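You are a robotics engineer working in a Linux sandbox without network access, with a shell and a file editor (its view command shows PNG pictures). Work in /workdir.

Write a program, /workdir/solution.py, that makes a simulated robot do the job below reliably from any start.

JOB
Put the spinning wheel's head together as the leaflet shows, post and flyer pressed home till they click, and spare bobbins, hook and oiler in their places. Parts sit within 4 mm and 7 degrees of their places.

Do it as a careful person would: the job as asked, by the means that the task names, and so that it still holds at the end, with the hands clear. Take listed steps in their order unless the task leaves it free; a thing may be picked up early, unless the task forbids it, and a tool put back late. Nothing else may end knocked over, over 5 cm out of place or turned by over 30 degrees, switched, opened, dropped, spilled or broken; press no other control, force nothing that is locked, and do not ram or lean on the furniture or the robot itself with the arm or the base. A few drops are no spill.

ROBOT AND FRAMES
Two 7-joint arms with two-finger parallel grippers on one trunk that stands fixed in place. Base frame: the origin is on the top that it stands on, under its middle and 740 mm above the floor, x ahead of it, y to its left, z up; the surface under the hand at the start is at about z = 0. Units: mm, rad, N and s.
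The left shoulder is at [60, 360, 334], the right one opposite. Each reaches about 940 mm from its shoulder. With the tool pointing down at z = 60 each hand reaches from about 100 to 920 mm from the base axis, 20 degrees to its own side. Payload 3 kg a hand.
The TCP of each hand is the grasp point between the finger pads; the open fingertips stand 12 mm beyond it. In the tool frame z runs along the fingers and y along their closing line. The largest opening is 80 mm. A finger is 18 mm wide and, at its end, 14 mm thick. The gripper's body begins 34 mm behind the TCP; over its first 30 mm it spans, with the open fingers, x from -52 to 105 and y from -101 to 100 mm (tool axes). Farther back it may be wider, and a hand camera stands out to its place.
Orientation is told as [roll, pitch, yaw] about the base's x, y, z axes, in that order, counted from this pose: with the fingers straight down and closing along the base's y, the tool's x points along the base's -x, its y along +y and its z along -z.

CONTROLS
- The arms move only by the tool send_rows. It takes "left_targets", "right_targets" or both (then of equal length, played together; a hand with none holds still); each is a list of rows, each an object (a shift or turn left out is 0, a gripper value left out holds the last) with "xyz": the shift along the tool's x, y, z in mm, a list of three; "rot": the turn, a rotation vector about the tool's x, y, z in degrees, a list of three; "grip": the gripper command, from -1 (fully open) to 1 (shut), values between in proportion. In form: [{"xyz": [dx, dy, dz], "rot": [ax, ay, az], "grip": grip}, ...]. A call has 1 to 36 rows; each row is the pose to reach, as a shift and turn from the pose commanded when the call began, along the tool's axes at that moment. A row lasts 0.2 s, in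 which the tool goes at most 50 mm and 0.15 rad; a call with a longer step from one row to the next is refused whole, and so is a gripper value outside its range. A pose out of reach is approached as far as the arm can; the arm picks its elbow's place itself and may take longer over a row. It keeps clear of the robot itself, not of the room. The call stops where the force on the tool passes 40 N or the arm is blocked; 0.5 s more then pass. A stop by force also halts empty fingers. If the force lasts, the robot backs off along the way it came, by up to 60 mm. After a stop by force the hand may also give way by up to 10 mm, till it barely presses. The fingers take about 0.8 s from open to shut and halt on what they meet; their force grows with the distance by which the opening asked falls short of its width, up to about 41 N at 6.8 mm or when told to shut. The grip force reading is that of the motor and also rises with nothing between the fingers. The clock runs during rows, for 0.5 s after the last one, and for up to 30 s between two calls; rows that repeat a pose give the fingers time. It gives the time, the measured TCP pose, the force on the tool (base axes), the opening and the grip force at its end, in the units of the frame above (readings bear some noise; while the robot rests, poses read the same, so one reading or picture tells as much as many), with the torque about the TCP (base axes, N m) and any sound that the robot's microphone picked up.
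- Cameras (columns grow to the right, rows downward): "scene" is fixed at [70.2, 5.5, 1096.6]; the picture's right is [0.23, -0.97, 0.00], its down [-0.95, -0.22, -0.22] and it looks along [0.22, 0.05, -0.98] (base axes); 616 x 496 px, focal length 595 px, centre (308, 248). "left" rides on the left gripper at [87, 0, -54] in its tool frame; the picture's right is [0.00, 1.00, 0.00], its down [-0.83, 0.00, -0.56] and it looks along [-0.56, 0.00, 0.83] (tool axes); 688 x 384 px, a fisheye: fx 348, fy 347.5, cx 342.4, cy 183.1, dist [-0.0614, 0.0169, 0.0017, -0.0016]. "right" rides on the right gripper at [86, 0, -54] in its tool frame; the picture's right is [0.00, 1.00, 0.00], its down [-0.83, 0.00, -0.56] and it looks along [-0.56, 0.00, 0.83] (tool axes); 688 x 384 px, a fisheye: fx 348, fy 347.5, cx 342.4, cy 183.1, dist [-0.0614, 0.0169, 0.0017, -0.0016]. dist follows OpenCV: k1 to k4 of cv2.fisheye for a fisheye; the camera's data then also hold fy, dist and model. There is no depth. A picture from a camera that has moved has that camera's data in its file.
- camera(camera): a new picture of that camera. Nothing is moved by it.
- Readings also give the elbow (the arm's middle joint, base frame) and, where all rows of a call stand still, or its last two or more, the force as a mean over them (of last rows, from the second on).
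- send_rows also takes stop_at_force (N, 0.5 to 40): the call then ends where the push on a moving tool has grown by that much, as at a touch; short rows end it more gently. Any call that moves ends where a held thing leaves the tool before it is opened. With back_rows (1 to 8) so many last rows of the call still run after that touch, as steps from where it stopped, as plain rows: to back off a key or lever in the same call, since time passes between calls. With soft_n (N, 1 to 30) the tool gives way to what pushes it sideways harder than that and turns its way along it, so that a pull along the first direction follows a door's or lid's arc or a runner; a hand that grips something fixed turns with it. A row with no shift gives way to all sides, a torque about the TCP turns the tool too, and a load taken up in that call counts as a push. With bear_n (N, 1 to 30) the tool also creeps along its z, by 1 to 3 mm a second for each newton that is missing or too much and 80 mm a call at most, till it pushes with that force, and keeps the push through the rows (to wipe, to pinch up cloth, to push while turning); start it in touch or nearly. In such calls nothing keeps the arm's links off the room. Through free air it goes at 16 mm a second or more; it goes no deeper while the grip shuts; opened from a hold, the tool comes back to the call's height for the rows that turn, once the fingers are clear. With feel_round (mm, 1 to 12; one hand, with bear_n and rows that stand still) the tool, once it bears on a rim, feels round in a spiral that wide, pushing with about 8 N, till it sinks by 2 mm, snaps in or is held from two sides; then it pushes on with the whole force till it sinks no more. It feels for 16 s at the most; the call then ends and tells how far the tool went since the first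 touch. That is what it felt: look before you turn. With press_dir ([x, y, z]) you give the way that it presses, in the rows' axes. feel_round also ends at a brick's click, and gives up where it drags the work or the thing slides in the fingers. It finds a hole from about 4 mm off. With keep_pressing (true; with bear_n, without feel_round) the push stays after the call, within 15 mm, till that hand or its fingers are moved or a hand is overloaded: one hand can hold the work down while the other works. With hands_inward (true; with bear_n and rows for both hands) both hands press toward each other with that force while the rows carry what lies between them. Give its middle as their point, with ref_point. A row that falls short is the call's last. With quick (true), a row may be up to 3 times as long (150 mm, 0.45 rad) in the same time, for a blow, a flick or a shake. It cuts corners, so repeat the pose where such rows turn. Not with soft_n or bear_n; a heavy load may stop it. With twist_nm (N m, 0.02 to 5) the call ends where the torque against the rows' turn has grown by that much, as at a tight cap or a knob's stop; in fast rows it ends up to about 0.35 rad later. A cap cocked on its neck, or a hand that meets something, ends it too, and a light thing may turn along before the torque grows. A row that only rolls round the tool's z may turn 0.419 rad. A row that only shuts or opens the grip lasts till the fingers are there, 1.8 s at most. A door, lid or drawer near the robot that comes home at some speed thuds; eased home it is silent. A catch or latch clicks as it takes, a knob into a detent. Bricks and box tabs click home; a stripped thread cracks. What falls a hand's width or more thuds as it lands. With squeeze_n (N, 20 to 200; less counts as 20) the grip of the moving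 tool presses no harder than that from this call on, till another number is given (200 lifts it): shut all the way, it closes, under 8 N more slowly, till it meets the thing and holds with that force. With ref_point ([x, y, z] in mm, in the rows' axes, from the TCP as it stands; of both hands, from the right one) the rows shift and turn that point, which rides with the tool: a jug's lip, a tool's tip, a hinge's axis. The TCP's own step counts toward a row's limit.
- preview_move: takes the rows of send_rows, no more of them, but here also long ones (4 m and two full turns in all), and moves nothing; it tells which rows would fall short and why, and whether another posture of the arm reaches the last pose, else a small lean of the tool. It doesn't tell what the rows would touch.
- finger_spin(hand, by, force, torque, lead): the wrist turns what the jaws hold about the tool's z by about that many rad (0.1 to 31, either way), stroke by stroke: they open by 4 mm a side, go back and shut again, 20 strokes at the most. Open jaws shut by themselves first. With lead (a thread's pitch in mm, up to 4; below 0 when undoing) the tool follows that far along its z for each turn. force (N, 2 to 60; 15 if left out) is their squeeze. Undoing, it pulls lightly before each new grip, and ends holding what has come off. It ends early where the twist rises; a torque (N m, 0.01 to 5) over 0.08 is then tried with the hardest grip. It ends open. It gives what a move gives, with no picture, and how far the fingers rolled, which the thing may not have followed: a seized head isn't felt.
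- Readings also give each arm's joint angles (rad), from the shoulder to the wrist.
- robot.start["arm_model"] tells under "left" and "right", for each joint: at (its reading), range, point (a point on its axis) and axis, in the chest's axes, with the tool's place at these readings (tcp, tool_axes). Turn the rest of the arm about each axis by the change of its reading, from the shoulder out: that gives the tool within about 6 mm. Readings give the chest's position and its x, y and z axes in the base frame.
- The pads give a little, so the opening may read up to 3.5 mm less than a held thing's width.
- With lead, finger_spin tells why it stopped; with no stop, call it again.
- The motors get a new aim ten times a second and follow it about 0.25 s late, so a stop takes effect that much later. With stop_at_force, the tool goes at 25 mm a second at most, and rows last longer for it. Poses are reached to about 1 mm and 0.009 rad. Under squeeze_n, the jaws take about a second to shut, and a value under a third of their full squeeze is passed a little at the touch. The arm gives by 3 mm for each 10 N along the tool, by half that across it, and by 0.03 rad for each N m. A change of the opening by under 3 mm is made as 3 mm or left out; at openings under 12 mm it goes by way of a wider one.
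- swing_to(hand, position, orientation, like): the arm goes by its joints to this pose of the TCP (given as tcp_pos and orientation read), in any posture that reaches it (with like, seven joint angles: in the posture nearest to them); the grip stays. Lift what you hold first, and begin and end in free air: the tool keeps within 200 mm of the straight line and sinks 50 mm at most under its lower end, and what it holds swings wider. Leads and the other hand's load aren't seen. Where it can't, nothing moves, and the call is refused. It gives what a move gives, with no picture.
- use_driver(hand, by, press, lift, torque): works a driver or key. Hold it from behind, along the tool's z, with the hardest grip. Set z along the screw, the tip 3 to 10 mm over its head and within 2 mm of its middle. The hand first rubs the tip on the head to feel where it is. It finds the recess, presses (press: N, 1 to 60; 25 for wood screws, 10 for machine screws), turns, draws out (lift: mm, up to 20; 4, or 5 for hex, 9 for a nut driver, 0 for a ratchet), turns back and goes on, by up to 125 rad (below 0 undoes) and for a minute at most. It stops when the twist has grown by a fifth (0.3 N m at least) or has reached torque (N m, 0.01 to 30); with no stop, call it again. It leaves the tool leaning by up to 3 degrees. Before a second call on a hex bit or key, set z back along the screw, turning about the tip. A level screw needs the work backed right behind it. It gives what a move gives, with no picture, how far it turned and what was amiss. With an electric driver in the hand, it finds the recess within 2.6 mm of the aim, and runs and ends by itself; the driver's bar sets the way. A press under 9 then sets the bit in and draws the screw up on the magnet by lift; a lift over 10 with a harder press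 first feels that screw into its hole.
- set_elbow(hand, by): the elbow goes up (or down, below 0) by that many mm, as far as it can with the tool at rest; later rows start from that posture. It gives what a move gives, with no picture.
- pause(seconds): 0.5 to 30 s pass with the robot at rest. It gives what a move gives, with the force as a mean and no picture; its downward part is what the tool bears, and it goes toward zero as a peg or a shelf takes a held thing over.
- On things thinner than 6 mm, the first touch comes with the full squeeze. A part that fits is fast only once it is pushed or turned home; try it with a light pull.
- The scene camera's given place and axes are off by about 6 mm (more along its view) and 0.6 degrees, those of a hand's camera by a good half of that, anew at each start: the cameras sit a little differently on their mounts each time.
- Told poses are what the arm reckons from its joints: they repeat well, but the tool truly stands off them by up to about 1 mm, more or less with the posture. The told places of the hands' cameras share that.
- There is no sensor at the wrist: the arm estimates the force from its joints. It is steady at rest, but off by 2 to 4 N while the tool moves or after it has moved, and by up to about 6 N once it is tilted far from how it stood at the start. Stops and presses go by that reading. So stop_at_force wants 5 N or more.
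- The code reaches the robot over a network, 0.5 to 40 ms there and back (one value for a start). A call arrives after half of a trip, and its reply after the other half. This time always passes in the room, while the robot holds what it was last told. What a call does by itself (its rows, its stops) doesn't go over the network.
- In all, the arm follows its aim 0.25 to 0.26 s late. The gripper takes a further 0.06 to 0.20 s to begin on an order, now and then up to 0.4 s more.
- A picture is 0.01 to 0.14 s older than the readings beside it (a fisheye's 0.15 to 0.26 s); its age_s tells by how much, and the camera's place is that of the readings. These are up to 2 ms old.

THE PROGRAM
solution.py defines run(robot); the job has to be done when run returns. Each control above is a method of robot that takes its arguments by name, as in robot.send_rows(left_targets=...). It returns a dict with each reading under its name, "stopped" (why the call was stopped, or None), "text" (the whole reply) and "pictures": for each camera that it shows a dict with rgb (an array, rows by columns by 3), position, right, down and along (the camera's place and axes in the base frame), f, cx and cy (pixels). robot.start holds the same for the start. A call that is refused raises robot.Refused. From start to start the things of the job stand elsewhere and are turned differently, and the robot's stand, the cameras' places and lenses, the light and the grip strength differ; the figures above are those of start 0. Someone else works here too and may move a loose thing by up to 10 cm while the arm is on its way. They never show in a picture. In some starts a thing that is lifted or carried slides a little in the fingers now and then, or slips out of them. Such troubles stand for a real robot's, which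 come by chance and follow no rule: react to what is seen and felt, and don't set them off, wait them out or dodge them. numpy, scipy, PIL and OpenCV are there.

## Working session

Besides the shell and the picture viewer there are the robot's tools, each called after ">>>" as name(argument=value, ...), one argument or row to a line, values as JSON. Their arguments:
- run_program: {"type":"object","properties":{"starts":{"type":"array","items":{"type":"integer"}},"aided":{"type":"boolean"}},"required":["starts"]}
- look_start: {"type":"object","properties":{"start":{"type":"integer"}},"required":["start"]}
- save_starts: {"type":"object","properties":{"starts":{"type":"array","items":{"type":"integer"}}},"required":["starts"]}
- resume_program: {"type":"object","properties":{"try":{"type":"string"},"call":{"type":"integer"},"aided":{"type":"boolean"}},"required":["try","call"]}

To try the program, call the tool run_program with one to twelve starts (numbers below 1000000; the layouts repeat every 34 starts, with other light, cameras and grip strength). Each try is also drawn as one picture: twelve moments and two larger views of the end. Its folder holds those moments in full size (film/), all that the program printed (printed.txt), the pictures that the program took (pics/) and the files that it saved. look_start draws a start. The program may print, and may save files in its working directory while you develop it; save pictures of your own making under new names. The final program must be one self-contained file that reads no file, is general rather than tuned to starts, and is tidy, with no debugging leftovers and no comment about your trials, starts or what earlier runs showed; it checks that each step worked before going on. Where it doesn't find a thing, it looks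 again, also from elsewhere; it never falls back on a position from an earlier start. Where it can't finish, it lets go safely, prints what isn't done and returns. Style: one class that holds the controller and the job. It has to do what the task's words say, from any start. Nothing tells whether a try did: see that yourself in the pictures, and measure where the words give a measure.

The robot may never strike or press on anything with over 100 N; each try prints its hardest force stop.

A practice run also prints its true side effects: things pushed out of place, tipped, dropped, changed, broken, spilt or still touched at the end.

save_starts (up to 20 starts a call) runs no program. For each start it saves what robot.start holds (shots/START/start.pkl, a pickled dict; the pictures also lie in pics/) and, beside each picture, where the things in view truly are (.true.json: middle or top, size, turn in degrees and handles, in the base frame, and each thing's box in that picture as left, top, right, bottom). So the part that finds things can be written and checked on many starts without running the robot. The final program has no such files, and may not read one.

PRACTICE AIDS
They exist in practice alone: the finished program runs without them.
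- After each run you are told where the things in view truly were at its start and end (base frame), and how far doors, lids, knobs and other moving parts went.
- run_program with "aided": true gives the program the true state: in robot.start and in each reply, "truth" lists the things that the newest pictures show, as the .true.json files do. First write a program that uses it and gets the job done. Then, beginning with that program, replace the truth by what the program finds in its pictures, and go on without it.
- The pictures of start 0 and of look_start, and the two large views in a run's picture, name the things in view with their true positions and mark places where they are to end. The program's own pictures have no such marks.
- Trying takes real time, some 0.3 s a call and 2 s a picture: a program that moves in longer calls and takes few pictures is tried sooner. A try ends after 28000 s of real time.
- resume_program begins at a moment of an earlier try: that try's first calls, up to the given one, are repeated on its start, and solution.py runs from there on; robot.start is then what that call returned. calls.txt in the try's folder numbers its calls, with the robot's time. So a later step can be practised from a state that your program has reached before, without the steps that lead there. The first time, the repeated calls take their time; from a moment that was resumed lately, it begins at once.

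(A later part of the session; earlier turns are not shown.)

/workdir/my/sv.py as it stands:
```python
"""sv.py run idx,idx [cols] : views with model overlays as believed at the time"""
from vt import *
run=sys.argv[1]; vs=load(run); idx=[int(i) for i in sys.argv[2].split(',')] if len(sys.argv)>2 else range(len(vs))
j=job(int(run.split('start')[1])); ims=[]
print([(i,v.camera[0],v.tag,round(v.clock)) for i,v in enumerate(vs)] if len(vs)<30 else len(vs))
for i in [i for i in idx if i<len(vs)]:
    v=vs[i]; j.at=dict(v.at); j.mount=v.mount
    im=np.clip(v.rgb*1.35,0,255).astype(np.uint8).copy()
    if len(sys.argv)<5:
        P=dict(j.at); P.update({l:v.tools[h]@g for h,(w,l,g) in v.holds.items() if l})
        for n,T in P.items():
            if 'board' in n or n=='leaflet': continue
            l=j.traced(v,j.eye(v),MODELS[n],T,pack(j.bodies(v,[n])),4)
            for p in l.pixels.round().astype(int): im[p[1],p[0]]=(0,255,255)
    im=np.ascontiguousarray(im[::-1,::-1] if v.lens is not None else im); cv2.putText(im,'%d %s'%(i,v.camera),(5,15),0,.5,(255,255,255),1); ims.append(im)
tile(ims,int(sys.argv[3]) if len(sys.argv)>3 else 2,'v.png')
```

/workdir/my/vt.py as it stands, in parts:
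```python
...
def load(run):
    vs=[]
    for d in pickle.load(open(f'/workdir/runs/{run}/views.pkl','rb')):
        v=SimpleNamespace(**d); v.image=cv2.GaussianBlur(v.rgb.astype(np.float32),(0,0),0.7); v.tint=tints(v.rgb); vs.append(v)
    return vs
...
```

View /workdir/runs/021_start34/film.png

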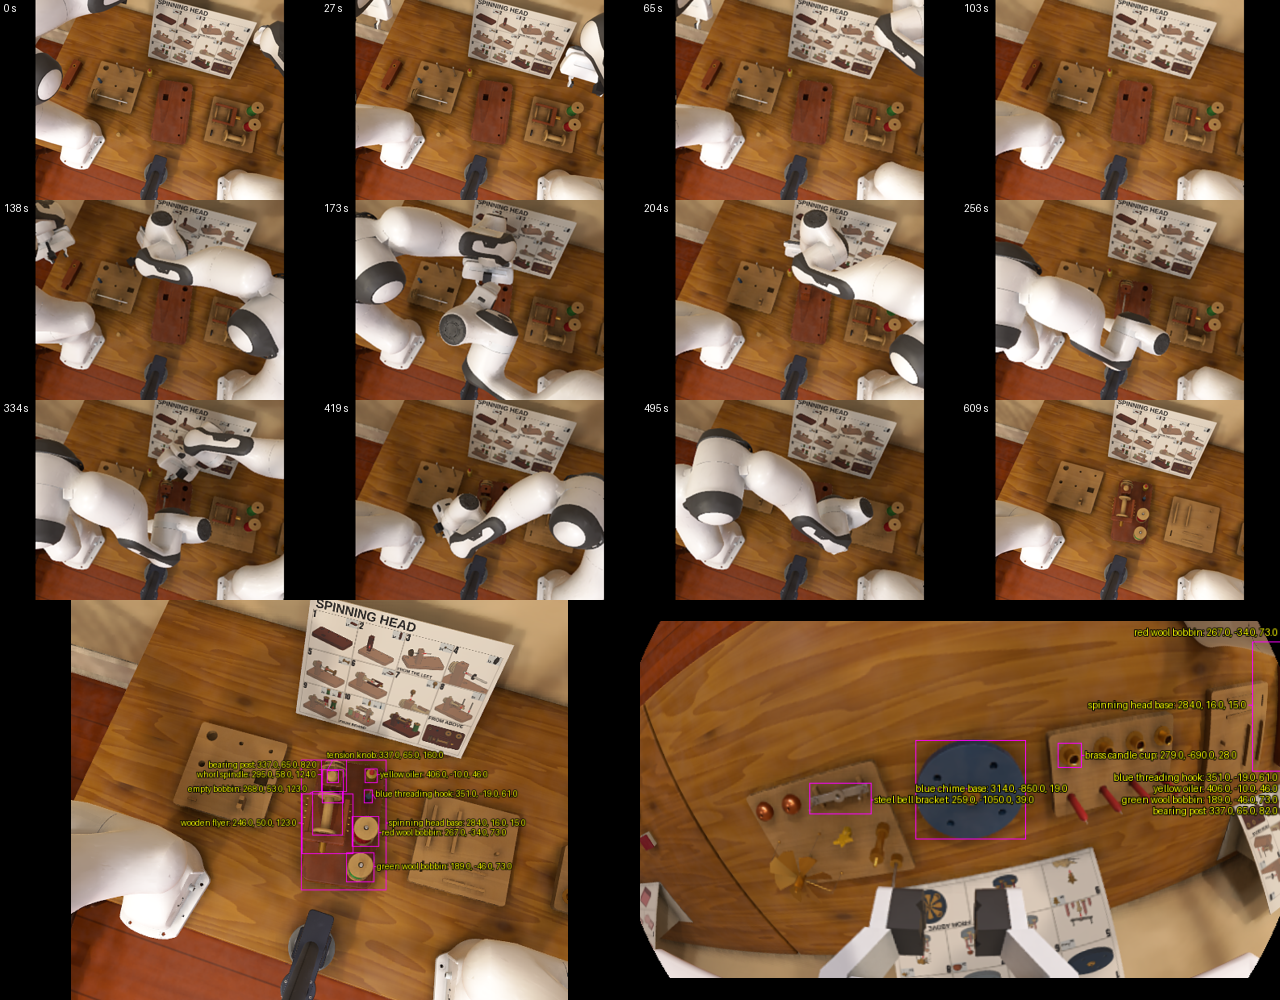

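```bash
cd /workdir; cut -c1-135 runs/021_start34/printed.txt | sed 's/stopped in row \([0-9]*\).*F (/stop r\1 F (/' | sed -n '14,150p'; cat my/dry1.txt
```

```text
   79 #32 v13  fit bobbin board (-0.1 -0.6 -0.0 -0.0 0.0 0.0) sup 0.75 n 3466 err(-0.1 0.4 -0.0) tilt 0 dyaw -0.0
   79 #32 v13  fit red bobbin (-0.4 -0.4 0.0 -0.0 -0.0 -0.0) sup 0.72 n 1802 err(0.8 0.8 -0.5) tilt 0
   79 #32 v13  fit green bobbin (-0.2 -0.6 0.0 -0.0 -0.0 0.0) sup 0.67 n 1778 err(0.9 1.5 -0.5) tilt 0
   79 #32 v13  LOCATE post
   79 #32 v13   find post 14 0.55 (251.3 536.3 18.0) err(-0.4 -0.4 0.0) tilt 90 0.31 0.30 0.27
   95 #36 v14   find post 1 0.32 (357.4 533.5 20.0) err(1.0 3.4 2.0) tilt 90 0.23 0.22 0.07
   95 #36 v14  LOCATE knob
   95 #36 v14   find knob 14 0.34 (105.5 210.9 18.0) err(-1.5 -0.1 -0.0) tilt 0 0.23 0.21 0.20
  111 #42 v15   find knob 1 0.45 (107.1 211.2 18.0) err(0.1 0.2 0.0) tilt 0 0.19 0.16 0.14
  111 #42 v15  LOCATE oiler
  111 #42 v15   find oiler 14 0.35 (427.7 174.2 0.0) err(-1.3 0.2 0.0) tilt 0 0.20 0.18 0.10
  120 #45 v16   find oiler 1 0.49 (430.8 174.4 0.0) err(1.8 0.4 0.0) tilt 0 0.12 0.09 0.08
  120 #45 v16  SEE_TO post
  120 #45 v16   TAKE post left hold 72 (0.0 5.8 63.6) (-0.0 -1.0 -0.3) 36 0.0
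  128 #49 v17   fit post (0.1 -0.5 -0.0 0.0 -0.1 -0.5) sup 0.16 n 190 err(1.1 3.4 1.9) tilt 90
  128 #49 v17   LOCATE post
  132 #51 v18    find post 1 0.34 (356.0 528.4 18.0) err(-0.3 -1.1 -0.0) tilt 90 0.28 0.23 0.16
  138 #53 v19    find post 1 0.43 (249.9 532.0 18.0) err(-1.6 -2.4 -0.0) tilt 90 0.23 0.07 0.06
Setback with the post: the post had moved.
  138 #53 v19   TAKE post left hold 6 (0.0 0.0 110.0) (0.7 0.0 -0.7) 40 0.0
  143 #56 v20   fit post (2.0 -0.1 -0.1 0.0 0.3 -0.0) sup 0.85 n 112 err(0.4 -2.4 -0.4) tilt 90
  148 #60 v20   took w 39.9 (-0.4 0.0 0.1 0.0 0.0 0.0)
  148 #60 v20   PUT left
  162 #66 v21    fit base (2.4 -0.3 -0.0 0.0 -0.0 -1.1) sup 0.73 n 257 err(1.5 0.4 -0.0) tilt 0 dyaw -0.8
  162 #66 v21    fit post (0.5 0.6 0.5 0.0 -0.6 0.4) sup 0.97 n 163 err(-2.4 -1.6 -0.2) tilt 0
  164 #68 v21       ! stopped in row 5 (left hand): the force on the tool changed by as much as was asked; the commanded pose now lies 
  165 #69 v21    enter 1 False F (-0.8 1.0 -1.2)
  166 #70 v21    OBSERVE left (339.1 63.6 30.0)
  174 #75 v23    fit base (-2.3 0.5 0.1 -0.0 0.0 1.1) sup 0.76 n 729 err(-0.8 0.9 0.1) tilt 0 dyaw 0.3
  174 #75 v23    fit post (0.0 0.1 0.3 0.6 1.0 -0.2) sup 0.59 n 657 err(-1.0 -0.4 -0.4) tilt 0
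  177 #77 v23    enter 1 True F (0.6 -0.5 -0.7)
  179 #78 v23       ! stopped in row 6 (left hand): the force on the tool changed by as much as was asked; the commanded pose now lies 
  179 #78 v23    PRESS_HOME left (0.0 -0.0 -1.0)
  183 #83 v23        ! None snap F (-5.0 0.5 22.3) (0.3 -0.9 -0.8)
  184 #84 v23    let go post F (0.9 -0.1 -3.0) w 39.9 rel (-0.5 1.0 -0.8)
  186 #87 v24   fit base (-0.0 -0.7 -0.2 -0.1 0.1 -0.4) sup 0.80 n 431 err(-1.8 -0.8 -0.2) tilt 0 dyaw -0.1
  186 #87 v24   fit post (0.1 -0.0 -0.5 0.0 0.3 0.0) sup 0.94 n 114 err(-2.0 -0.9 -0.2) tilt 0
  186 #87 v24   in_place post True
  186 #87 v24  SEE_TO spindle
  186 #87 v24   TAKE spindle right hold 16 (0.0 0.0 75.0) (-1.0 0.0 -0.0) 8 94
  196 #92 v25   fit spindle board (0.1 1.2 1.2 0.2 -0.1 -0.1) sup 0.74 n 1868 err(-0.7 1.9 1.2) tilt 0 dyaw 0.1
  196 #92 v25   fit spindle (-0.2 -0.1 0.1 -0.1 -0.0 0.5) sup 0.69 n 573 err(0.2 1.5 1.2) tilt 90
  200 #96 v25   took w 7.0 (0.4 0.0 -0.1 0.0 0.0 0.0)
  200 #96 v25   PUT right
  205 #100 v26    fit base (1.9 2.5 -0.0 -0.0 0.0 0.4) sup 0.78 n 361 err(0.0 1.7 -0.2) tilt 0 dyaw 0.3
  205 #100 v26    fit spindle (-0.1 0.3 0.5 -0.0 0.3 0.1) sup 0.81 n 316 err(1.6 1.3 0.5) tilt 90
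  208 #103 v27    fit base (1.0 -0.5 0.5 0.1 -0.0 0.2) sup 0.70 n 194 err(1.0 1.2 0.3) tilt 0 dyaw 0.4
  208 #103 v27    enter 1 True F (-1.5 -1.6 -2.3)
  211 #104 v27    let go spindle F (-0.1 -1.5 -2.6) w 7.0 rel (1.3 0.2 -92.4)
  213 #107 v28   fit base (-0.3 0.3 0.1 0.1 -0.0 -0.0) sup 0.58 n 1062 err(0.7 1.4 0.4) tilt 0 dyaw 0.4
  213 #107 v28   fit spindle (-0.5 -0.2 1.3 -0.2 0.5 0.0) sup 0.54 n 389 err(1.4 1.9 2.5) tilt 89
  213 #107 v28   in_place spindle True
  213 #107 v28   BACK_SPINDLE
  225 #113 v28  SEE_TO washer
  225 #113 v28   TAKE washer left hold 2 (9.7 0.0 6.6) (-1.0 0.0 -0.3) 28 5
  242 #122 v29   fit bobbin board (-1.2 -1.1 0.2 -0.0 -0.1 -0.4) sup 0.58 n 1699 err(-1.3 -0.7 0.2) tilt 0 dyaw -0.5
  242 #122 v29   fit washer (-0.5 0.0 -0.1 -0.0 -0.0 -0.4) sup 0.77 n 172 err(-1.2 0.3 -0.0) tilt 90
  248 #126 v29   took w 27.0 (0.4 0.0 0.2 0.0 0.0 0.0)
  248 #126 v29   PUT left
  253 #128 v29    BACK_SPINDLE
  265 #135 v30    fit base (-1.2 -1.2 0.1 -0.1 0.0 -0.0) sup 0.80 n 579 err(-0.5 0.3 0.6) tilt 0 dyaw 0.4
  265 #135 v30    fit washer (-0.6 0.7 -0.7 -0.2 0.1 -0.1) sup 0.74 n 283 err(-0.3 0.3 1.1) tilt 89
  268 #138 v31    fit base (-0.0 0.1 -0.0 -0.0 -0.0 -0.2) sup 0.81 n 540 err(-0.5 0.4 0.6) tilt 0 dyaw 0.2
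  268 #138 v31    enter 1 True F (0.5 0.0 -0.8)
  275 #140 v31    let go washer F (-1.6 -0.8 -3.2) w 27.0 rel (-0.2 -0.1 3.9)
  277 #143 v32   fit base (-0.2 -0.4 -0.0 -0.0 -0.0 0.4) sup 0.61 n 1353 err(-0.7 0.0 0.5) tilt 0 dyaw 0.6
  277 #143 v32   fit washer (0.4 0.2 0.6 0.2 0.3 0.0) sup 0.76 n 197 err(-2.0 0.0 2.1) tilt 90
  277 #143 v32   in_place washer True
  277 #143 v32  SEE_TO empty bobbin
  277 #143 v32   TAKE empty bobbin left hold 0 (0.0 0.0 0.0) (-1.0 0.0 -0.0) 20.6 0.0
  298 #149 v33   fit bobbin board (0.4 -0.3 0.4 -0.1 0.0 0.2) sup 0.61 n 2862 err(-0.9 -0.9 0.6) tilt 0 dyaw -0.2
  298 #149 v33   fit empty bobbin (0.1 0.1 0.2 -0.3 -0.0 -0.2) sup 0.61 n 899 err(-0.6 -0.4 0.4) tilt 90
  304 #153 v33   took w 18.8 (-0.5 0.0 0.4 0.0 0.0 0.0)
  304 #153 v33   PUT left
Setback with the empty bobbin: there is no clear way there.
  304 #153 v33   PUT left
  320 #156 v33    BACK_SPINDLE
  333 #163 v34    fit base (0.2 0.5 -0.0 0.0 -0.0 -0.3) sup 0.82 n 257 err(-0.5 0.5 0.5) tilt 0 dyaw 0.3
  333 #163 v34    fit empty bobbin (-0.2 0.7 -0.3 -0.0 0.9 -0.2) sup 0.63 n 618 err(-0.3 1.1 0.6) tilt 90
  336 #166 v35    fit base (-0.1 -0.1 -0.0 0.0 -0.0 0.0) sup 0.80 n 296 err(-0.6 0.4 0.5) tilt 0 dyaw 0.3
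  336 #166 v35    enter 1 True F (0.2 -0.4 -2.4)
  343 #168 v35    let go empty bobbin F (-0.7 1.0 -2.5) w 18.8 rel (0.3 0.9 -0.2)
  345 #171 v36   fit base (-0.6 -1.6 0.1 -0.0 -0.1 0.8) sup 0.45 n 1474 err(-1.2 -1.1 0.5) tilt 0 dyaw 1.1
  345 #171 v36   fit empty bobbin (1.7 -0.6 -0.4 0.3 0.8 0.0) sup 0.72 n 818 err(-1.7 0.0 1.8) tilt 89
  345 #171 v36   in_place empty bobbin True
  345 #171 v36  SEE_TO flyer
  345 #171 v36   TAKE flyer left hold 14 (3.9 -0.7 32.3) (-1.0 0.2 0.2) 16 0.0
  364 #179 v37   fit bobbin board (-1.0 0.7 0.4 0.1 0.0 0.0) sup 0.56 n 2489 err(-1.8 -0.3 1.0) tilt 0 dyaw -0.2
  364 #179 v37   fit flyer (0.1 0.3 -0.1 0.1 -0.4 0.2) sup 0.54 n 541 err(-1.3 0.1 0.8) tilt 90
  369 #183 v37   took w 14.8 (-0.2 -0.0 0.7 0.0 0.0 0.0)
  369 #183 v37   PUT left
  377 #185 v37    BACK_SPINDLE
  387 #191 v38    fit base (0.0 1.5 -0.0 0.0 -0.0 -0.8) sup 0.82 n 313 err(-0.2 0.3 0.5) tilt 0 dyaw 0.3
  387 #191 v38    fit flyer (-0.4 0.5 -0.1 -0.1 -0.4 -0.1) sup 0.57 n 201 err(0.1 0.4 -0.1) tilt 91
  390 #194 v39    fit base (-0.3 0.4 -0.1 0.0 -0.0 0.0) sup 0.81 n 372 err(-0.5 0.7 0.4) tilt 0 dyaw 0.4
  390 #194 v39    enter 1 True F (-0.6 -1.6 -2.1)
  391 #195 v39    PRESS_HOME left (1.0 0.2 0.0)
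  396 #200 v39        ! None snap F (-14.1 -3.5 -2.2) (12.4 1.6 -2.0)
  398 #202 v39    let go flyer F (0.8 0.4 -3.0) w 14.8 rel (-0.0 0.6 -1.1)
  400 #205 v40   fit base (-0.1 -0.6 -0.2 0.1 -0.1 0.0) sup 0.43 n 1018 err(-0.6 0.1 0.2) tilt 0 dyaw 0.4
  400 #205 v40   fit flyer (0.1 0.3 0.4 -0.2 -0.8 0.0) sup 0.36 n 529 err(-1.6 0.1 2.7) tilt 91
  400 #205 v40   in_place flyer True
  400 #205 v40  SEE_TO knob
  400 #205 v40   TAKE knob right hold 4 (0.0 0.0 17.0) (0.5 0.0 -0.9) 22 0.0
  419 #212 v41   fit knob (-0.8 1.8 0.0 0.1 -0.0 -0.0) sup 0.57 n 349 err(-0.7 2.0 0.0) tilt 0
  424 #216 v41   took w 21.1 (-1.3 0.0 -0.1 0.0 0.0 0.0)
  424 #216 v41   PUT right
  430 #220 v42    fit base (1.8 -0.9 -0.4 -0.0 0.0 0.3) sup 0.49 n 1699 err(1.2 -0.8 -0.2) tilt 0 dyaw 0.7
  430 #220 v42    fit knob (0.7 0.3 -0.7 -0.0 0.8 0.0) sup 0.40 n 486 err(-1.2 0.2 0.6) tilt 1
  433 #222 v42    enter 1 True F (-2.0 -0.7 0.2)
  435 #223 v42       ! stopped in row 5 (right hand): the force on the tool changed by as much as was asked; the commanded pose now lie
  436 #224 v42    let go knob F (-0.5 -0.9 -2.4) w 21.1 rel (0.5 -0.2 -0.4)
  438 #227 v43   fit base (-0.1 0.6 0.2 -0.0 0.0 -0.1) sup 0.53 n 1601 err(1.1 -0.2 0.0) tilt 0 dyaw 0.6
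  438 #227 v43   fit knob (-0.0 0.3 0.6 -0.3 -0.1 -0.0) sup 0.58 n 299 err(0.1 0.0 0.8) tilt 0
  438 #227 v43   in_place knob True
  438 #227 v43  SEE_TO inner pin
  438 #227 v43   TAKE inner pin right hold 2 (0.0 0.0 48.0) (0.3 0.0 -1.0) 8 0.0
  446 #230 v44   fit spindle board (0.3 -0.8 -0.5 -0.1 0.0 0.2) sup 0.84 n 1766 err(-0.4 1.1 0.7) tilt 0 dyaw 0.3
  446 #230 v44   fit inner pin (-0.0 0.0 -0.1 0.2 -0.0 0.0) sup 0.81 n 305 err(-0.0 1.2 0.6) tilt 0
  451 #234 v44   took w 7.3 (-0.3 0.0 0.4 0.0 0.0 0.0)
  451 #234 v44   PUT right
  456 #238 v45    fit base (-0.7 -1.3 -0.5 0.1 0.1 -0.1) sup 0.46 n 2223 err(0.5 -1.5 -0.4) tilt 0 dyaw 0.5
  456 #238 v45    fit inner pin (-0.9 0.3 0.5 -0.3 0.1 0.1) sup 0.89 n 482 err(-0.3 -0.6 -0.1) tilt 0
  460 #240 v45    enter 1 True F (0.3 0.2 -1.7)
  462 #242 v45    let go inner pin F (-0.1 0.4 -1.5) w 7.3 rel (1.0 -0.7 -3.4)
  464 #245 v46   fit base (-3.1 0.6 -1.7 0.1 -0.0 -0.8) sup 0.54 n 2463 err(-2.6 -0.9 -2.1) tilt 0 dyaw -0.3
  464 #245 v46   fit inner pin (-0.0 -0.2 0.4 0.1 -0.1 0.0) sup 0.83 n 294 err(-3.7 -0.1 2.2) tilt 0
  464 #245 v46   in_place inner pin True
  464 #245 v46  SEE_TO outer pin
  464 #245 v46   TAKE outer pin left hold 3 (0.0 0.0 48.0) (-0.5 0.0 -0.9) 8 0.0
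  472 #248 v47   fit spindle board (-1.4 -1.6 -0.4 -0.1 0.1 0.0) sup 0.78 n 1184 err(-1.7 -0.5 0.2) tilt 0 dyaw 0.4
  472 #248 v47   fit outer pin (0.8 0.0 -0.0 -0.5 -0.1 0.0) sup 0.50 n 286 err(-0.4 -0.2 0.2) tilt 0
  478 #252 v47   took w 7.3 (0.7 0.0 -0.2 0.0 0.0 0.0)
  478 #252 v47   PUT left
  490 #259 v48    fit base (2.5 1.2 -0.1 -0.1 -0.1 1.0) sup 0.46 n 1923 err(-0.2 0.3 -2.1) tilt 0 dyaw 0.7
  490 #259 v48    fit outer pin (-0.7 0.5 -0.2 0.1 -0.2 0.0) sup 0.71 n 373 err(-0.9 -0.2 0.4) tilt 0
  493 #261 v48    enter 1 True F (0.2 -0.4 -0.6)
== 1
The head is put together.
    1 {'snap': 41, 'rows': 149, 'swing': 96} cpu 31
== 2
Setback with the post: there is nowhere to set the post down.
Setback with the post: there is nowhere to set the post down.
Setback with the post: there is nowhere to set the post down.
Setback with the post: there is nowhere to set the post down.
Setback with the post: there is nowhere to set the post down.
Setback with the post: there is nowhere to set the post down.
Stopped: the post could not be put in its place.
Not done: post, spindle, washer, empty bobbin, flyer, knob, inner pin, outer pin, red bobbin, green bobbin, oiler, hook.
    2 {'swing': 4} cpu 29
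== 3
Setback with the flyer: there is no clear way there.
Setback with the flyer: there is no clear way there.
The head is put together.
    3 {'snap': 41, 'rows': 144, 'swing': 85} cpu 73
== 4
The head is put together.
    4 {'snap': 40, 'rows': 138, 'swing': 57} cpu 20
== 5
Setback with the empty bobbin: there is no clear way there.
Setback with the empty bobbin: there is no clear way there.
Setback with the empty bobbin: there is nowhere to set the empty bobbin down.
Setback with the empty bobbin: there is no clear way there.
Setback with the empty bobbin: there is nowhere to set the empty bobbin down.
Setback with the empty bobbin: there is no clear way there.
Stopped: the empty bobbin could not be put in its place.
Not done: empty bobbin, flyer, knob, inner pin, outer pin, red bobbin, green bobbin, oiler, hook.
    5 {'snap': 12, 'rows': 40, 'swing': 35} cpu 66
== 6
Setback with the flyer: there is no clear way there.
Setback with the flyer: there is no clear way there.
Setback with the flyer: there is nowhere to set the flyer down.
Setback with the flyer: there is no clear way there.
Setback with the flyer: there is nowhere to set the flyer down.
Setback with the flyer: there is no clear way there.
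Stopped: the flyer could not be put in its place.
Not done: flyer, knob, inner pin, outer pin, red bobbin, green bobbin, oiler, hook.
    6 {'snap': 16, 'rows': 55, 'swing': 49} cpu 31
== 7
Setback with the post: there is nowhere to set the post down.
Setback with the post: there is nowhere to set the post down.
Setback with the post: there is nowhere to set the post down.
Setback with the post: there is nowhere to set the post down.
Setback with the post: there is nowhere to set the post down.
Setback with the post: there is nowhere to set the post down.
Stopped: the post could not be put in its place.
Not done: post, spindle, washer, empty bobbin, flyer, knob, inner pin, outer pin, red bobbin, green bobbin, oiler, hook.
    7 {'swing': 3} cpu 25
== 8
Setback with the empty bobbin: there is no clear way there.
The head is put together.
    8 {'snap': 40, 'rows': 140, 'swing': 78} cpu 30
== 9
Setback with the spindle: there is no clear way there.
Setback with the spindle: there is no clear way there.
Setback with the spindle: there is no clear way there.
Setback with the spindle: there is no clear way there.
Setback with the spindle: there is no clear way there.
Setback with the spindle: there is no clear way there.
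Stopped: the spindle could not be put in its place.
Not done: washer, empty bobbin, flyer, knob, inner pin, outer pin, red bobbin, green bobbin, oiler, hook.
    9 {'snap': 7, 'rows': 21, 'swing': 17} cpu 10
== 10
The head is put together.
    10 {'snap': 40, 'rows': 133, 'swing': 69} cpu 49
== 11
Setback with the flyer: the right arm has no clear way back.
Setback with the flyer: the right arm has no clear way back.
Setback with the flyer: the right arm has no clear way back.
Setback with the flyer: the right arm has no clear way back.
Setback with the flyer: the right arm has no clear way back.
Setback with the flyer: the right arm has no clear way back.
Stopped: the flyer could not be put in its place.
Not done: flyer, knob, inner pin, outer pin, red bobbin, green bobbin, oiler, hook.
    11 {'snap': 15, 'rows': 48, 'swing': 38} cpu 32
== 12
The head is put together.
    12 {'snap': 40, 'rows': 138, 'swing': 68} cpu 29
== 13
Setback with the post: no hand can take the post.
Setback with the post: no hand can take the post.
Setback with the post: no hand can take the post.
Setback with the post: no hand can take the post.
Setback with the post: no hand can take the post.
Setback with the post: no hand can take the post.
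Stopped: the post could not be put in its place.
Not done: post, spindle, washer, empty bobbin, flyer, knob, inner pin, outer pin, red bobbin, green bobbin, oiler, hook.
    13 {'swing': 5} cpu 2
== 14
Setback with the spindle: there is no clear way there.
Setback with the spindle: there is no clear way there.
Setback with the spindle: there is no clear way there.
Setback with the spindle: there is no clear way there.
Setback with the spindle: there is no clear way there.
Setback with the spindle: there is no clear way there.
Stopped: the spindle could not be put in its place.
Not done: washer, empty bobbin, flyer, knob, inner pin, outer pin, red bobbin, green bobbin, oiler, hook.
    14 {'snap': 7, 'rows': 21, 'swing': 16} cpu 8
== 15
Setback with the post: no hand can take the post.
Setback with the post: no hand can take the post.
Setback with the post: no hand can take the post.
Setback with the post: no hand can take the post.
Setback with the post: no hand can take the post.
Setback with the post: no hand can take the post.
Stopped: the post could not be put in its place.
Not done: post, spindle, washer, empty bobbin, flyer, knob, inner pin, outer pin, red bobbin, green bobbin, oiler, hook.
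    15 {'swing': 3} cpu 2
== 16
The head is put together.
    16 {'snap': 40, 'rows': 140, 'swing': 97} cpu 38
== 17
Setback with the post: there is nowhere to set the post down.
Setback with the post: there is nowhere to set the post down.
Setback with the post: there is nowhere to set the post down.
Setback with the post: there is nowhere to set the post down.
Setback with the post: there is nowhere to set the post down.
Setback with the post: there is nowhere to set the post down.
Stopped: the post could not be put in its place.
Not done: post, spindle, washer, empty bobbin, flyer, knob, inner pin, outer pin, red bobbin, green bobbin, oiler, hook.
    17 {'swing': 3} cpu 25
== 18
Traceback (most recent call last):
  File "/workdir/my/log.py", line 51, in work
    try: super().work()
         ~~~~~~~~~~~~^^
  File "/workdir/my/sol.py", line 1763, in work
    self.see_to(name)
    ~~~~~~~~~~~^^^^^^
  File "/workdir/my/log.py", line 57, in f
    try: return getattr(super(Log,s),name)(*a,**k)
                ~~~~~~~~~~~~~~~~~~~~~~~~~~^^^^^^^^
  File "/workdir/my/sol.py", line 1749, in see_to
    self.assemble(name)
    ~~~~~~~~~~~~~^^^^^^
  File "/workdir/my/sol.py", line 1719, in assemble
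    arm = next((arm for arm in self.arms.values() if arm.load == name), None) or self.fetch(name)
                                                                                 ~~~~~~~~~~^^^^^^
  File "/workdir/my/sol.py", line 1588, in fetch
    self.locate(name)
    ~~~~~~~~~~~^^^^^^
  File "/workdir/my/log.py", line 57, in f
    try: return getattr(super(Log,s),name)(*a,**k)
                ~~~~~~~~~~~~~~~~~~~~~~~~~~^^^^^^^^
  File "/workdir/my/sol.py", line 1363, in locate
    if views and self.find(name, views):
                 ~~~~~~~~~^^^^^^^^^^^^^
  File "/workdir/my/log.py", line 38, in find
    try: r=super().find(name,views,area)
           ~~~~~~~~~~~~^^^^^^^^^^^^^^^^^
  File "/workdir/my/sol.py", line 1245, in find
    for score, T in self.guesses(name, model, views, area or self.top):
                    ~~~~~~~~~~~~^^^^^^^^^^^^^^^^^^^^^^^^^^^^^^^^^^^^^^
  File "/workdir/my/sol.py", line 1216, in guesses
    masks = [silhouettes(view, self.eye(view), self.bodies(view, self.group(name))) for view in views]
                                               ~~~~~~~~~~~^^^^^^^^^^^^^^^^^^^^^^^^
  File "/workdir/my/sol.py", line 1065, in bodies
    for hand, (width, load, grip) in view.holds.items():
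                                     ^^^^^^^^^^
AttributeError: 'types.SimpleNamespace' object has no attribute 'holds'. Did you mean: 'told'?
    18 {'snap': 20, 'rows': 62, 'swing': 30} cpu 11
== 19
Setback with the knob: there is nowhere to set the knob down.
Setback with the knob: there is nowhere to set the knob down.
Setback with the knob: there is nowhere to set the knob down.
Setback with the knob: there is nowhere to set the knob down.
Setback with the knob: there is nowhere to set the knob down.
Setback with the knob: there is nowhere to set the knob down.
Stopped: the knob could not be put in its place.
Not done: knob, inner pin, outer pin, red bobbin, green bobbin, oiler, hook.
    19 {'snap': 19, 'rows': 65, 'swing': 46} cpu 27
== 20
The head is put together.
    20 {'snap': 40, 'rows': 139, 'swing': 65} cpu 26
== 21
Setback with the post: there is nowhere to set the post down.
Setback with the post: there is nowhere to set the post down.
Setback with the post: there is nowhere to set the post down.
Setback with the post: there is no clear way there.
Setback with the spindle: there is no clear way there.
Setback with the spindle: there is no clear way there.
Setback with the spindle: there is no clear way there.
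Setback with the spindle: there is no clear way there.
Setback with the spindle: there is no clear way there.
Setback with the spindle: there is no clear way there.
Stopped: the spindle could not be put in its place.
Not done: washer, empty bobbin, flyer, knob, inner pin, outer pin, red bobbin, green bobbin, oiler, hook.
    21 {'snap': 9, 'rows': 35, 'swing': 30} cpu 32
== 22
Setback with the post: there is nowhere to set the post down.
Setback with the post: there is nowhere to set the post down.
Setback with the post: there is nowhere to set the post down.
Setback with the post: there is nowhere to set the post down.
Setback with the post: there is nowhere to set the post down.
Setback with the post: there is nowhere to set the post down.
Stopped: the post could not be put in its place.
Not done: post, spindle, washer, empty bobbin, flyer, knob, inner pin, outer pin, red bobbin, green bobbin, oiler, hook.
    22 {'swing': 3} cpu 34
== 23
The head is put together.
    23 {'snap': 40, 'rows': 137, 'swing': 78} cpu 42
== 24
Setback with the post: there is nowhere to set the post down.
Setback with the post: there is nowhere to set the post down.
Setback with the post: there is nowhere to set the post down.
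Setback with the post: there is nowhere to set the post down.
Setback with the post: there is nowhere to set the post down.
Setback with the post: there is nowhere to set the post down.
Stopped: the post could not be put in its place.
Not done: post, spindle, washer, empty bobbin, flyer, knob, inner pin, outer pin, red bobbin, green bobbin, oiler, hook.
    24 {'swing': 4} cpu 34
== 25
Setback with the spindle: there is no clear way there.
Setback with the spindle: there is no clear way there.
Setback with the spindle: there is nowhere to set the spindle down.
Setback with the spindle: there is no clear way there.
Setback with the spindle: there is nowhere to set the spindle down.
Setback with the spindle: there is no clear way there.
Stopped: the spindle could not be put in its place.
Not done: spindle, washer, empty bobbin, flyer, knob, inner pin, outer pin, red bobbin, green bobbin, oiler, hook.
    25 {'snap': 4, 'rows': 16, 'swing': 17} cpu 30
== 26
Setback with the flyer: there is no clear way there.
Setback with the flyer: there is no clear way there.
Setback with the flyer: there is nowhere to set the flyer down.
Setback with the flyer: there is no clear way there.
Setback with the flyer: there is nowhere to set the flyer down.
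Setback with the flyer: there is no clear way there.
Stopped: the flyer could not be put in its place.
Not done: flyer, knob, inner pin, outer pin, red bobbin, green bobbin, oiler, hook.
    26 {'snap': 18, 'rows': 72, 'swing': 63} cpu 40
== 27
Setback with the post: there is nowhere to set the post down.
Setback with the post: there is nowhere to set the post down.
Setback with the post: there is nowhere to set the post down.
Setback with the post: there is nowhere to set the post down.
Setback with the post: there is nowhere to set the post down.
Setback with the post: there is nowhere to set the post down.
Stopped: the post could not be put in its place.
Not done: post, spindle, washer, empty bobbin, flyer, knob, inner pin, outer pin, red bobbin, green bobbin, oiler, hook.
    27 {'swing': 5} cpu 32
== 28
Setback with the post: there is no clear way there.
Setback with the post: there is no clear way there.
Setback with the spindle: there is no clear way there.
Setback with the spindle: there is no clear way there.
Setback with the spindle: there is no clear way there.
Setback with the spindle: there is no clear way there.
Setback with the spindle: there is no clear way there.
Setback with the spindle: there is no clear way there.
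Stopped: the spindle could not be put in its place.
Not done: washer, empty bobbin, flyer, knob, inner pin, outer pin, red bobbin, green bobbin, oiler, hook.
    28 {'snap': 8, 'rows': 29, 'swing': 23} cpu 33
== 29
Setback with the spindle: there is no clear way there.
Setback with the spindle: there is no clear way there.
Setback with the spindle: there is no clear way there.
Setback with the spindle: there is no clear way there.
Setback with the spindle: there is no clear way there.
Setback with the spindle: there is no clear way there.
Stopped: the spindle could not be put in its place.
Not done: washer, empty bobbin, flyer, knob, inner pin, outer pin, red bobbin, green bobbin, oiler, hook.
    29 {'snap': 7, 'rows': 21, 'swing': 21} cpu 12
== 30
Setback with the spindle: there is no clear way there.
Setback with the spindle: there is no clear way there.
Setback with the spindle: there is no clear way there.
Setback with the spindle: there is no clear way there.
Setback with the spindle: there is no clear way there.
Setback with the spindle: there is no clear way there.
Stopped: the spindle could not be put in its place.
Not done: washer, empty bobbin, flyer, knob, inner pin, outer pin, red bobbin, green bobbin, oiler, hook.
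    30 {'snap': 7, 'rows': 21, 'swing': 15} cpu 6
== 31
Setback with the spindle: there is no clear way there.
Setback with the spindle: there is no clear way there.
Setback with the spindle: there is no clear way there.
Setback with the spindle: there is no clear way there.
Setback with the spindle: there is no clear way there.
Setback with the spindle: there is no clear way there.
Stopped: the spindle could not be put in its place.
Not done: spindle, washer, empty bobbin, flyer, knob, inner pin, outer pin, red bobbin, green bobbin, oiler, hook.
    31 {'snap': 6, 'rows': 36, 'swing': 24} cpu 40
== 32
Setback with the empty bobbin: there is nowhere to set the empty bobbin down.
Setback with the empty bobbin: there is nowhere to set the empty bobbin down.
Setback with the empty bobbin: there is nowhere to set the empty bobbin down.
Setback with the empty bobbin: there is nowhere to set the empty bobbin down.
Setback with the empty bobbin: there is nowhere to set the empty bobbin down.
Setback with the empty bobbin: there is nowhere to set the empty bobbin down.
Stopped: the empty bobbin could not be put in its place.
Not done: empty bobbin, flyer, knob, inner pin, outer pin, red bobbin, green bobbin, oiler, hook.
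    32 {'snap': 11, 'rows': 35, 'swing': 23} cpu 148
== 33
Setback with the spindle: there is no clear way there.
Setback with the spindle: there is no clear way there.
Setback with the spindle: there is no clear way there.
Setback with the spindle: there is no clear way there.
Setback with the spindle: there is no clear way there.
Setback with the spindle: there is no clear way there.
Stopped: the spindle could not be put in its place.
Not done: spindle, washer, empty bobbin, flyer, knob, inner pin, outer pin, red bobbin, green bobbin, oiler, hook.
    33 {'snap': 6, 'rows': 36, 'swing': 19} cpu 49
```

```bash
cd /workdir; for s in 37 39 44; do echo == $s; grep -v '^ *File\|^ *[~^]\|fit red\|fit green' runs/021_start$s/printed.txt | cut -c1-260 | sed 's/stopped in row \([0-9]*\).*/stop r\1/' | grep -v ' find \| fit [sb][po][ib].* board' | head -70 | tail -62; done | grep -A70 '== 39' | head -130
```

```text
== 39
  151 #61 v18   took w 40.0 (-0.1 0.0 -0.0 0.0 0.0 0.0)
  151 #61 v18   PUT left
  157 #64 v19    fit base (1.0 -1.1 0.0 -0.0 -0.0 0.0) sup 0.88 n 155 err(0.4 -1.6 0.0) tilt 0 dyaw -0.4
  157 #64 v19    fit post (-0.3 0.0 -0.0 0.0 0.1 0.0) sup 0.54 n 37 err(1.2 -1.1 1.8) tilt 1
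  160 #66 v19    enter 1 True F (0.5 -0.4 0.7)
  162 #67 v19       ! stop r6
  162 #67 v19    PRESS_HOME left (0.0 -0.0 -1.0)
  166 #72 v19        ! None snap F (0.0 4.8 16.2) (-0.7 -0.3 1.2)
  167 #73 v19    let go post F (-4.3 2.0 12.0) w 40.0 rel (0.0 -0.0 1.0)
  170 #76 v20   fit base (1.0 -0.5 -0.1 0.0 -0.0 -0.0) sup 0.72 n 557 err(1.4 -1.1 -0.1) tilt 0 dyaw 0.6
  170 #76 v20   fit post (-0.1 0.0 1.2 -0.2 0.4 0.0) sup 0.60 n 226 err(1.1 -0.8 1.6) tilt 0
  170 #76 v20   in_place post True
  170 #76 v20  SEE_TO spindle
  170 #76 v20   TAKE spindle right hold 8 (0.0 0.0 45.0) (-1.0 0.0 -0.0) 8 64
  186 #85 v21   fit spindle (0.1 -0.3 -0.1 0.2 0.0 -0.2) sup 0.63 n 625 err(-1.9 -1.2 -0.7) tilt 90
  191 #89 v21   took w 6.4 (0.4 0.0 -0.3 0.0 0.0 0.0)
  191 #89 v21   PUT right
  195 #92 v22    fit base (0.2 1.9 -0.0 0.0 0.0 1.0) sup 0.13 n 171 err(-1.4 11.8 -0.1) tilt 0 dyaw 4.5
  195 #92 v22    fit spindle (-0.1 0.3 -1.4 0.0 -0.2 0.3) sup 0.79 n 350 err(-1.0 0.5 -0.2) tilt 90
  195 #92 v22    LOCATE base
Setback with the spindle: the base had moved.
  211 #100 v24   PUT right
  223 #106 v25    fit base (-2.6 2.1 -0.0 0.0 0.0 0.3) sup 0.85 n 158 err(-1.6 0.8 -0.0) tilt 0 dyaw 0.1
  223 #106 v25    fit spindle (-0.2 0.4 -2.3 0.0 3.7 0.1) sup 0.79 n 361 err(-1.8 0.5 0.1) tilt 86
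  226 #109 v26    fit base (0.2 -0.1 -0.1 -0.0 0.1 0.0) sup 0.83 n 389 err(-1.4 0.7 -0.1) tilt 0 dyaw 0.2
  226 #109 v26    enter 1 True F (-0.7 -0.3 -1.2)
  231 #110 v26    let go spindle F (0.0 0.6 -1.5) w 6.4 rel (-0.1 -0.2 -64.7)
  233 #113 v27   fit base (0.0 -0.4 -0.0 -0.0 -0.1 -0.0) sup 0.63 n 1020 err(-1.4 0.4 -0.1) tilt 0 dyaw 0.2
  233 #113 v27   fit spindle (0.2 0.1 1.3 0.1 0.4 0.0) sup 0.64 n 317 err(-3.2 -0.1 0.3) tilt 89
  233 #113 v27   in_place spindle True
  233 #113 v27   BACK_SPINDLE
  243 #118 v27  SEE_TO washer
  243 #118 v27   TAKE washer left hold 2 (9.7 0.0 6.6) (-1.0 0.0 -0.3) 28 5
  259 #126 v28   fit washer (-0.1 -0.2 -0.0 -0.0 0.0 -0.0) sup 0.77 n 185 err(1.8 0.6 0.1) tilt 90
  265 #130 v28   took w 26.8 (0.4 0.0 0.3 0.0 0.0 0.0)
  265 #130 v28   PUT left
  272 #133 v28    BACK_SPINDLE
  272 #134 v29    fit base (1.7 0.0 0.1 -0.0 -0.0 0.2) sup 0.89 n 597 err(1.3 0.4 -0.1) tilt 0 dyaw 0.3
  272 #134 v29    fit washer (1.1 0.7 -0.4 -0.2 0.5 -0.1) sup 0.71 n 302 err(0.4 0.2 0.7) tilt 90
  280 #137 v30    fit base (-0.3 -0.0 0.1 -0.0 -0.0 0.0) sup 0.85 n 620 err(0.9 0.4 -0.0) tilt 0 dyaw 0.3
  280 #137 v30    enter 1 True F (-0.6 -2.0 -1.0)
  285 #138 v30    let go washer F (-1.0 -2.1 -0.7) w 26.8 rel (0.3 -0.1 5.3)
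  288 #141 v31   fit base (0.1 -0.2 -0.3 0.0 -0.1 0.1) sup 0.67 n 1358 err(1.0 0.2 -0.4) tilt 0 dyaw 0.5
  288 #141 v31   fit washer (0.2 0.0 0.0 -0.0 -0.2 0.0) sup 0.79 n 211 err(-0.4 0.0 1.5) tilt 90
  288 #141 v31   in_place washer True
  288 #141 v31  SEE_TO empty bobbin
  288 #141 v31   TAKE empty bobbin right hold 0 (0.0 0.0 0.0) (-1.0 0.0 -0.0) 20.6 0.0
  309 #146 v32   fit empty bobbin (0.1 -0.2 0.1 -0.0 -0.0 -0.0) sup 0.62 n 859 err(-0.7 -0.4 -0.3) tilt 90
  314 #150 v32   took w 18.8 (0.1 0.0 0.2 0.0 0.0 0.0)
  314 #150 v32   PUT right
Setback with the empty bobbin: there is no clear way there.
  320 #153 v32   PUT right
Setback with the empty bobbin: there is no clear way there.
  320 #153 v32   DETOUR empty bobbin
Setback with the empty bobbin: there is nowhere to set the empty bobbin down.
  320 #153 v32   PUT right
Setback with the empty bobbin: there is no clear way there.
  320 #153 v32   DETOUR empty bobbin
Setback with the empty bobbin: there is nowhere to set the empty bobbin down.
  320 #153 v32   PUT right
Setback with the empty bobbin: there is no clear way there.
Stopped: the empty bobbin could not be put in its place.
== 44
  106 #40 v16  SEE_TO post
  106 #40 v16   TAKE post right hold 19 (5.8 0.0 63.6) (-1.0 0.0 -0.3) 40 0.0
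  115 #45 v17   fit post (-0.6 0.1 -0.3 -0.7 -0.2 0.2) sup 0.60 n 330 err(-1.0 -0.7 0.4) tilt 90
  120 #49 v17   took w 39.9 (-0.2 0.0 0.6 0.0 0.0 0.0)
  120 #49 v17   PUT right
  129 #54 v18    fit base (-0.4 0.1 -0.0 0.0 0.0 -0.2) sup 0.73 n 86 err(-1.4 0.4 -0.0) tilt 0 dyaw -0.6
  129 #54 v18    fit post (0.5 0.3 -0.1 0.2 -0.8 0.3) sup 0.48 n 341 err(-0.6 1.1 0.8) tilt 1
```

```bash
cd /workdir; sed -n '76,93p' runs/021_start39/calls.txt | cut -c1-200; cd my; python3 - <<'P'
from vt import *
vs=load('021_start39')
for i in range(19,26):
    print(i,vs[i].camera,round(vs[i].clock),[(t['name'][:8],t['centre'],t['yaw']) for t in vs[i].truth if 'base' in t['name'] or 'post' in t['name']])
P
python3 sv.py 021_start39 20,21,22,25 2; cd ..; grep -v '^ *File\|^ *[~^]' runs/021_start44/printed.txt | cut -c1-400 | sed 's/stopped in row \([0-9]*\).*/stop r\1/' | sed -n '28,62p'
```

```text
76 169.7 s camera
77 172.4 s send_rows
78 173.4 s swing_to
79 176.4 s swing_to
80 178.6 s swing_to
81 180.3 s swing_to
82 182.8 s swing_to
83 185.2 s swing_to
84 186.4 s swing_to
85 186.4 s camera
86 187.8 s send_rows
87 189.1 s send_rows
88 190.2 s send_rows
89 191.4 s send_rows
90 192.6 s swing_to
91 194.8 s swing_to
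92 194.8 s camera
93 197.4 s swing_to
19 left 157 [('spinning', [281.0, -82.0, 15.0], 179.0), ('bearing ', [341.0, -43.0, 119.0], 179.0)]
20 left 170 [('spinning', [281.0, -83.0, 15.0], 178.0), ('bearing ', [342.0, -45.0, 82.0], 178.0)]
21 right 186 [('spinning', [281.0, -83.0, 15.0], 178.0), ('bearing ', [342.0, -45.0, 82.0], 178.0)]
22 right 195 [('spinning', [284.0, -94.0, 15.0], 175.0), ('bearing ', [347.0, -60.0, 82.0], 175.0)]
23 left 208 [('spinning', [267.0, -94.0, 15.0], 176.0), ('bearing ', [329.0, -58.0, 82.0], 176.0)]
24 left 211 [('spinning', [267.0, -94.0, 15.0], 176.0), ('bearing ', [329.0, -58.0, 82.0], 176.0)]
25 right 223 [('spinning', [267.0, -94.0, 15.0], 176.0), ('bearing ', [329.0, -58.0, 82.0], 176.0)]
33
  115 #45 v17   fit post (-0.6 0.1 -0.3 -0.7 -0.2 0.2) sup 0.60 n 330 err(-1.0 -0.7 0.4) tilt 90
  120 #49 v17   took w 39.9 (-0.2 0.0 0.6 0.0 0.0 0.0)
  120 #49 v17   PUT right
  129 #54 v18    fit base (-0.4 0.1 -0.0 0.0 0.0 -0.2) sup 0.73 n 86 err(-1.4 0.4 -0.0) tilt 0 dyaw -0.6
  129 #54 v18    fit post (0.5 0.3 -0.1 0.2 -0.8 0.3) sup 0.48 n 341 err(-0.6 1.1 0.8) tilt 1
  132 #56 v18       ! stop r5
  133 #57 v18    enter 1 False F (-1.0 0.8 -3.3)
  134 #58 v18    OBSERVE right (201.9 78.1 30.0)
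  134 #59 v19    fit base (0.3 -0.1 0.0 -0.0 -0.0 0.1) sup 0.74 n 117 err(-1.0 0.3 -0.0) tilt 0 dyaw -0.5
  134 #59 v19    fit post (-0.0 0.1 -0.2 0.1 -0.4 -0.0) sup 0.55 n 307 err(-0.3 0.8 0.7) tilt 1
  148 #61 v19       ! stop r5
  149 #62 v19    enter 1 False F (-0.3 1.1 -3.0)
  150 #64 v20    fit base (0.2 -0.0 0.0 -0.0 -0.0 0.0) sup 0.75 n 106 err(-0.9 0.2 0.0) tilt 0 dyaw -0.5
  150 #64 v20    fit post (0.0 0.0 -0.0 0.0 -0.1 -0.0) sup 0.56 n 307 err(0.3 0.7 1.4) tilt 1
  153 #66 v20    enter 6 True F (0.4 1.4 -2.0)
  155 #67 v20       ! stop r6
  155 #67 v20    PRESS_HOME right (0.0 0.0 -1.0)
  159 #71 v20        ! None snap F (0.8 -0.7 -3.6) (-1.2 -4.8 16.2)
  160 #72 v20    let go post F (-0.7 0.1 -1.6) w 39.9 rel (-1.7 0.0 0.1)
  162 #75 v21   fit base (0.3 0.4 0.2 -0.1 -0.1 0.2) sup 0.61 n 631 err(-0.5 -0.4 0.2) tilt 0 dyaw -0.3
  162 #75 v21   fit post (-0.3 -0.0 1.1 0.2 -0.9 0.0) sup 0.68 n 277 err(-0.7 0.4 1.7) tilt 0
  162 #75 v21   in_place post True
  162 #75 v21  SEE_TO spindle
  162 #75 v21   TAKE spindle right hold 8 (0.0 0.0 45.0) (-1.0 0.0 -0.0) 8 64
  168 #79 v22   fit spindle board (0.2 1.0 0.1 0.0 -0.1 0.0) sup 0.72 n 1967 err(-0.0 0.6 0.1) tilt 0 dyaw -0.0
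  168 #79 v22   fit spindle (-0.0 -0.1 -0.1 0.0 -0.0 0.1) sup 0.63 n 593 err(-0.5 0.9 -0.1) tilt 90
  173 #83 v22   took w 6.9 (-0.2 0.0 -0.5 0.0 0.0 0.0)
  173 #83 v22   PUT right
  175 #86 v23    fit base (-0.2 0.6 -0.0 -0.0 0.0 0.3) sup 0.71 n 134 err(-0.7 0.2 0.2) tilt 0 dyaw -0.0
  175 #86 v23    fit spindle (0.0 0.6 2.6 -0.0 -3.7 -0.1) sup 0.67 n 376 err(-0.7 1.1 -3.0) tilt 90
  178 #89 v24    fit base (-3.0 -6.5 -0.0 -0.0 0.0 -0.1) sup 0.75 n 213 err(-1.7 1.7 0.2) tilt 0 dyaw -0.1
  179 #90 v24    enter 1 False F (-0.9 -0.1 -2.5)
  180 #91 v24    OBSERVE right (203.0 89.9 126.0)
Traceback (most recent call last):
```

View /workdir/my/v.png

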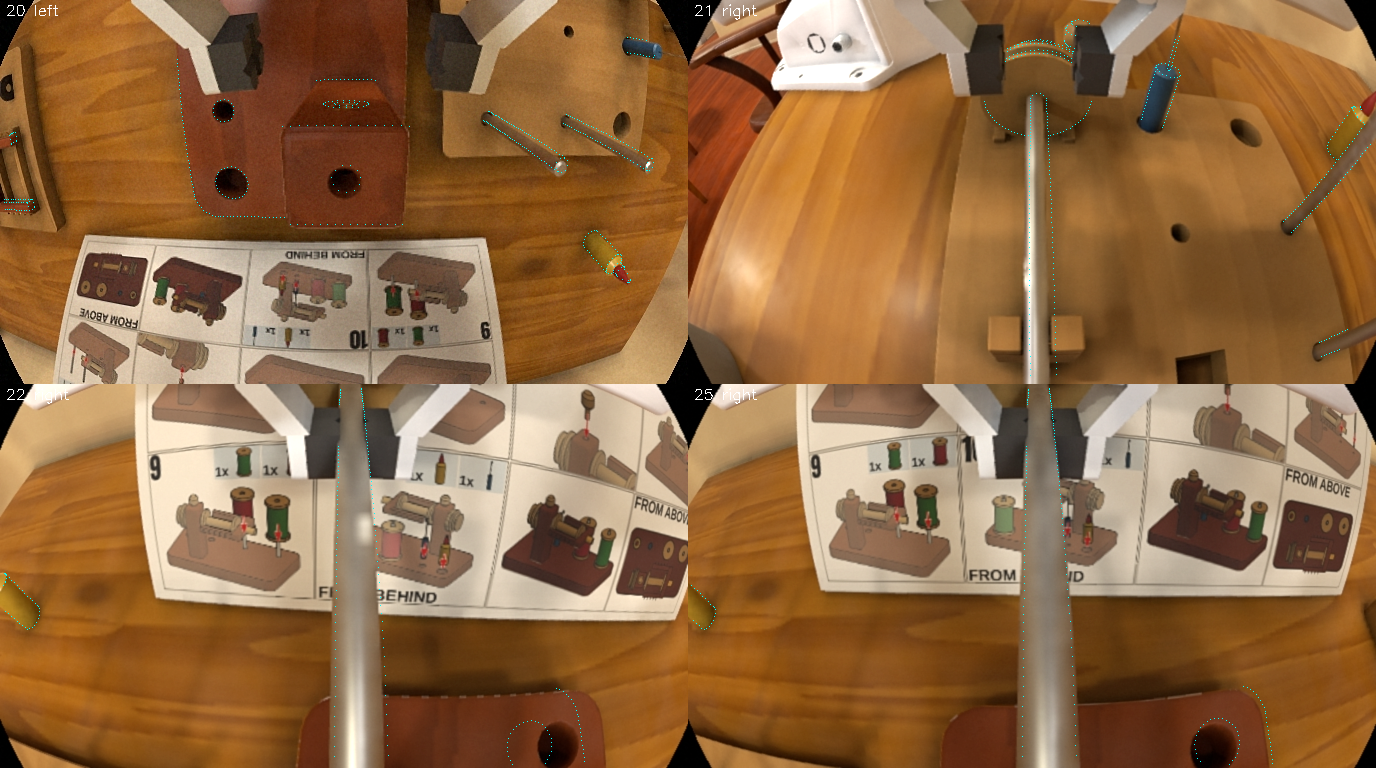

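```bash
cd /workdir/my; python3 sv.py 021_start44 18,22,23,24 2
```

```text
[(0, 'l', '', 3), (1, 'l', '', 9), (2, 'l', '', 14), (3, 'l', '', 17), (4, 'r', '', 22), (5, 'r', '', 24), (6, 'r', '', 28), (7, 's', '', 28), (8, 'r', '', 52), (9, 'r', '', 56), (10, 'r', '', 58), (11, 'l', '', 68), (12, 'l', '', 73), (13, 'l', '', 77), (14, 'l', '', 92), (15, 'l', '', 100), (16, 'l', '', 106), (17, 'r', 'post', 115), (18, 'r', 'post', 129), (19, 'r', 'post', 134), (20, 'r', 'post', 150), (21, 'r', 'post', 162), (22, 'r', 'spindle', 168), (23, 'r', 'spindle', 175), (24, 'r', 'spindle', 178)]
```

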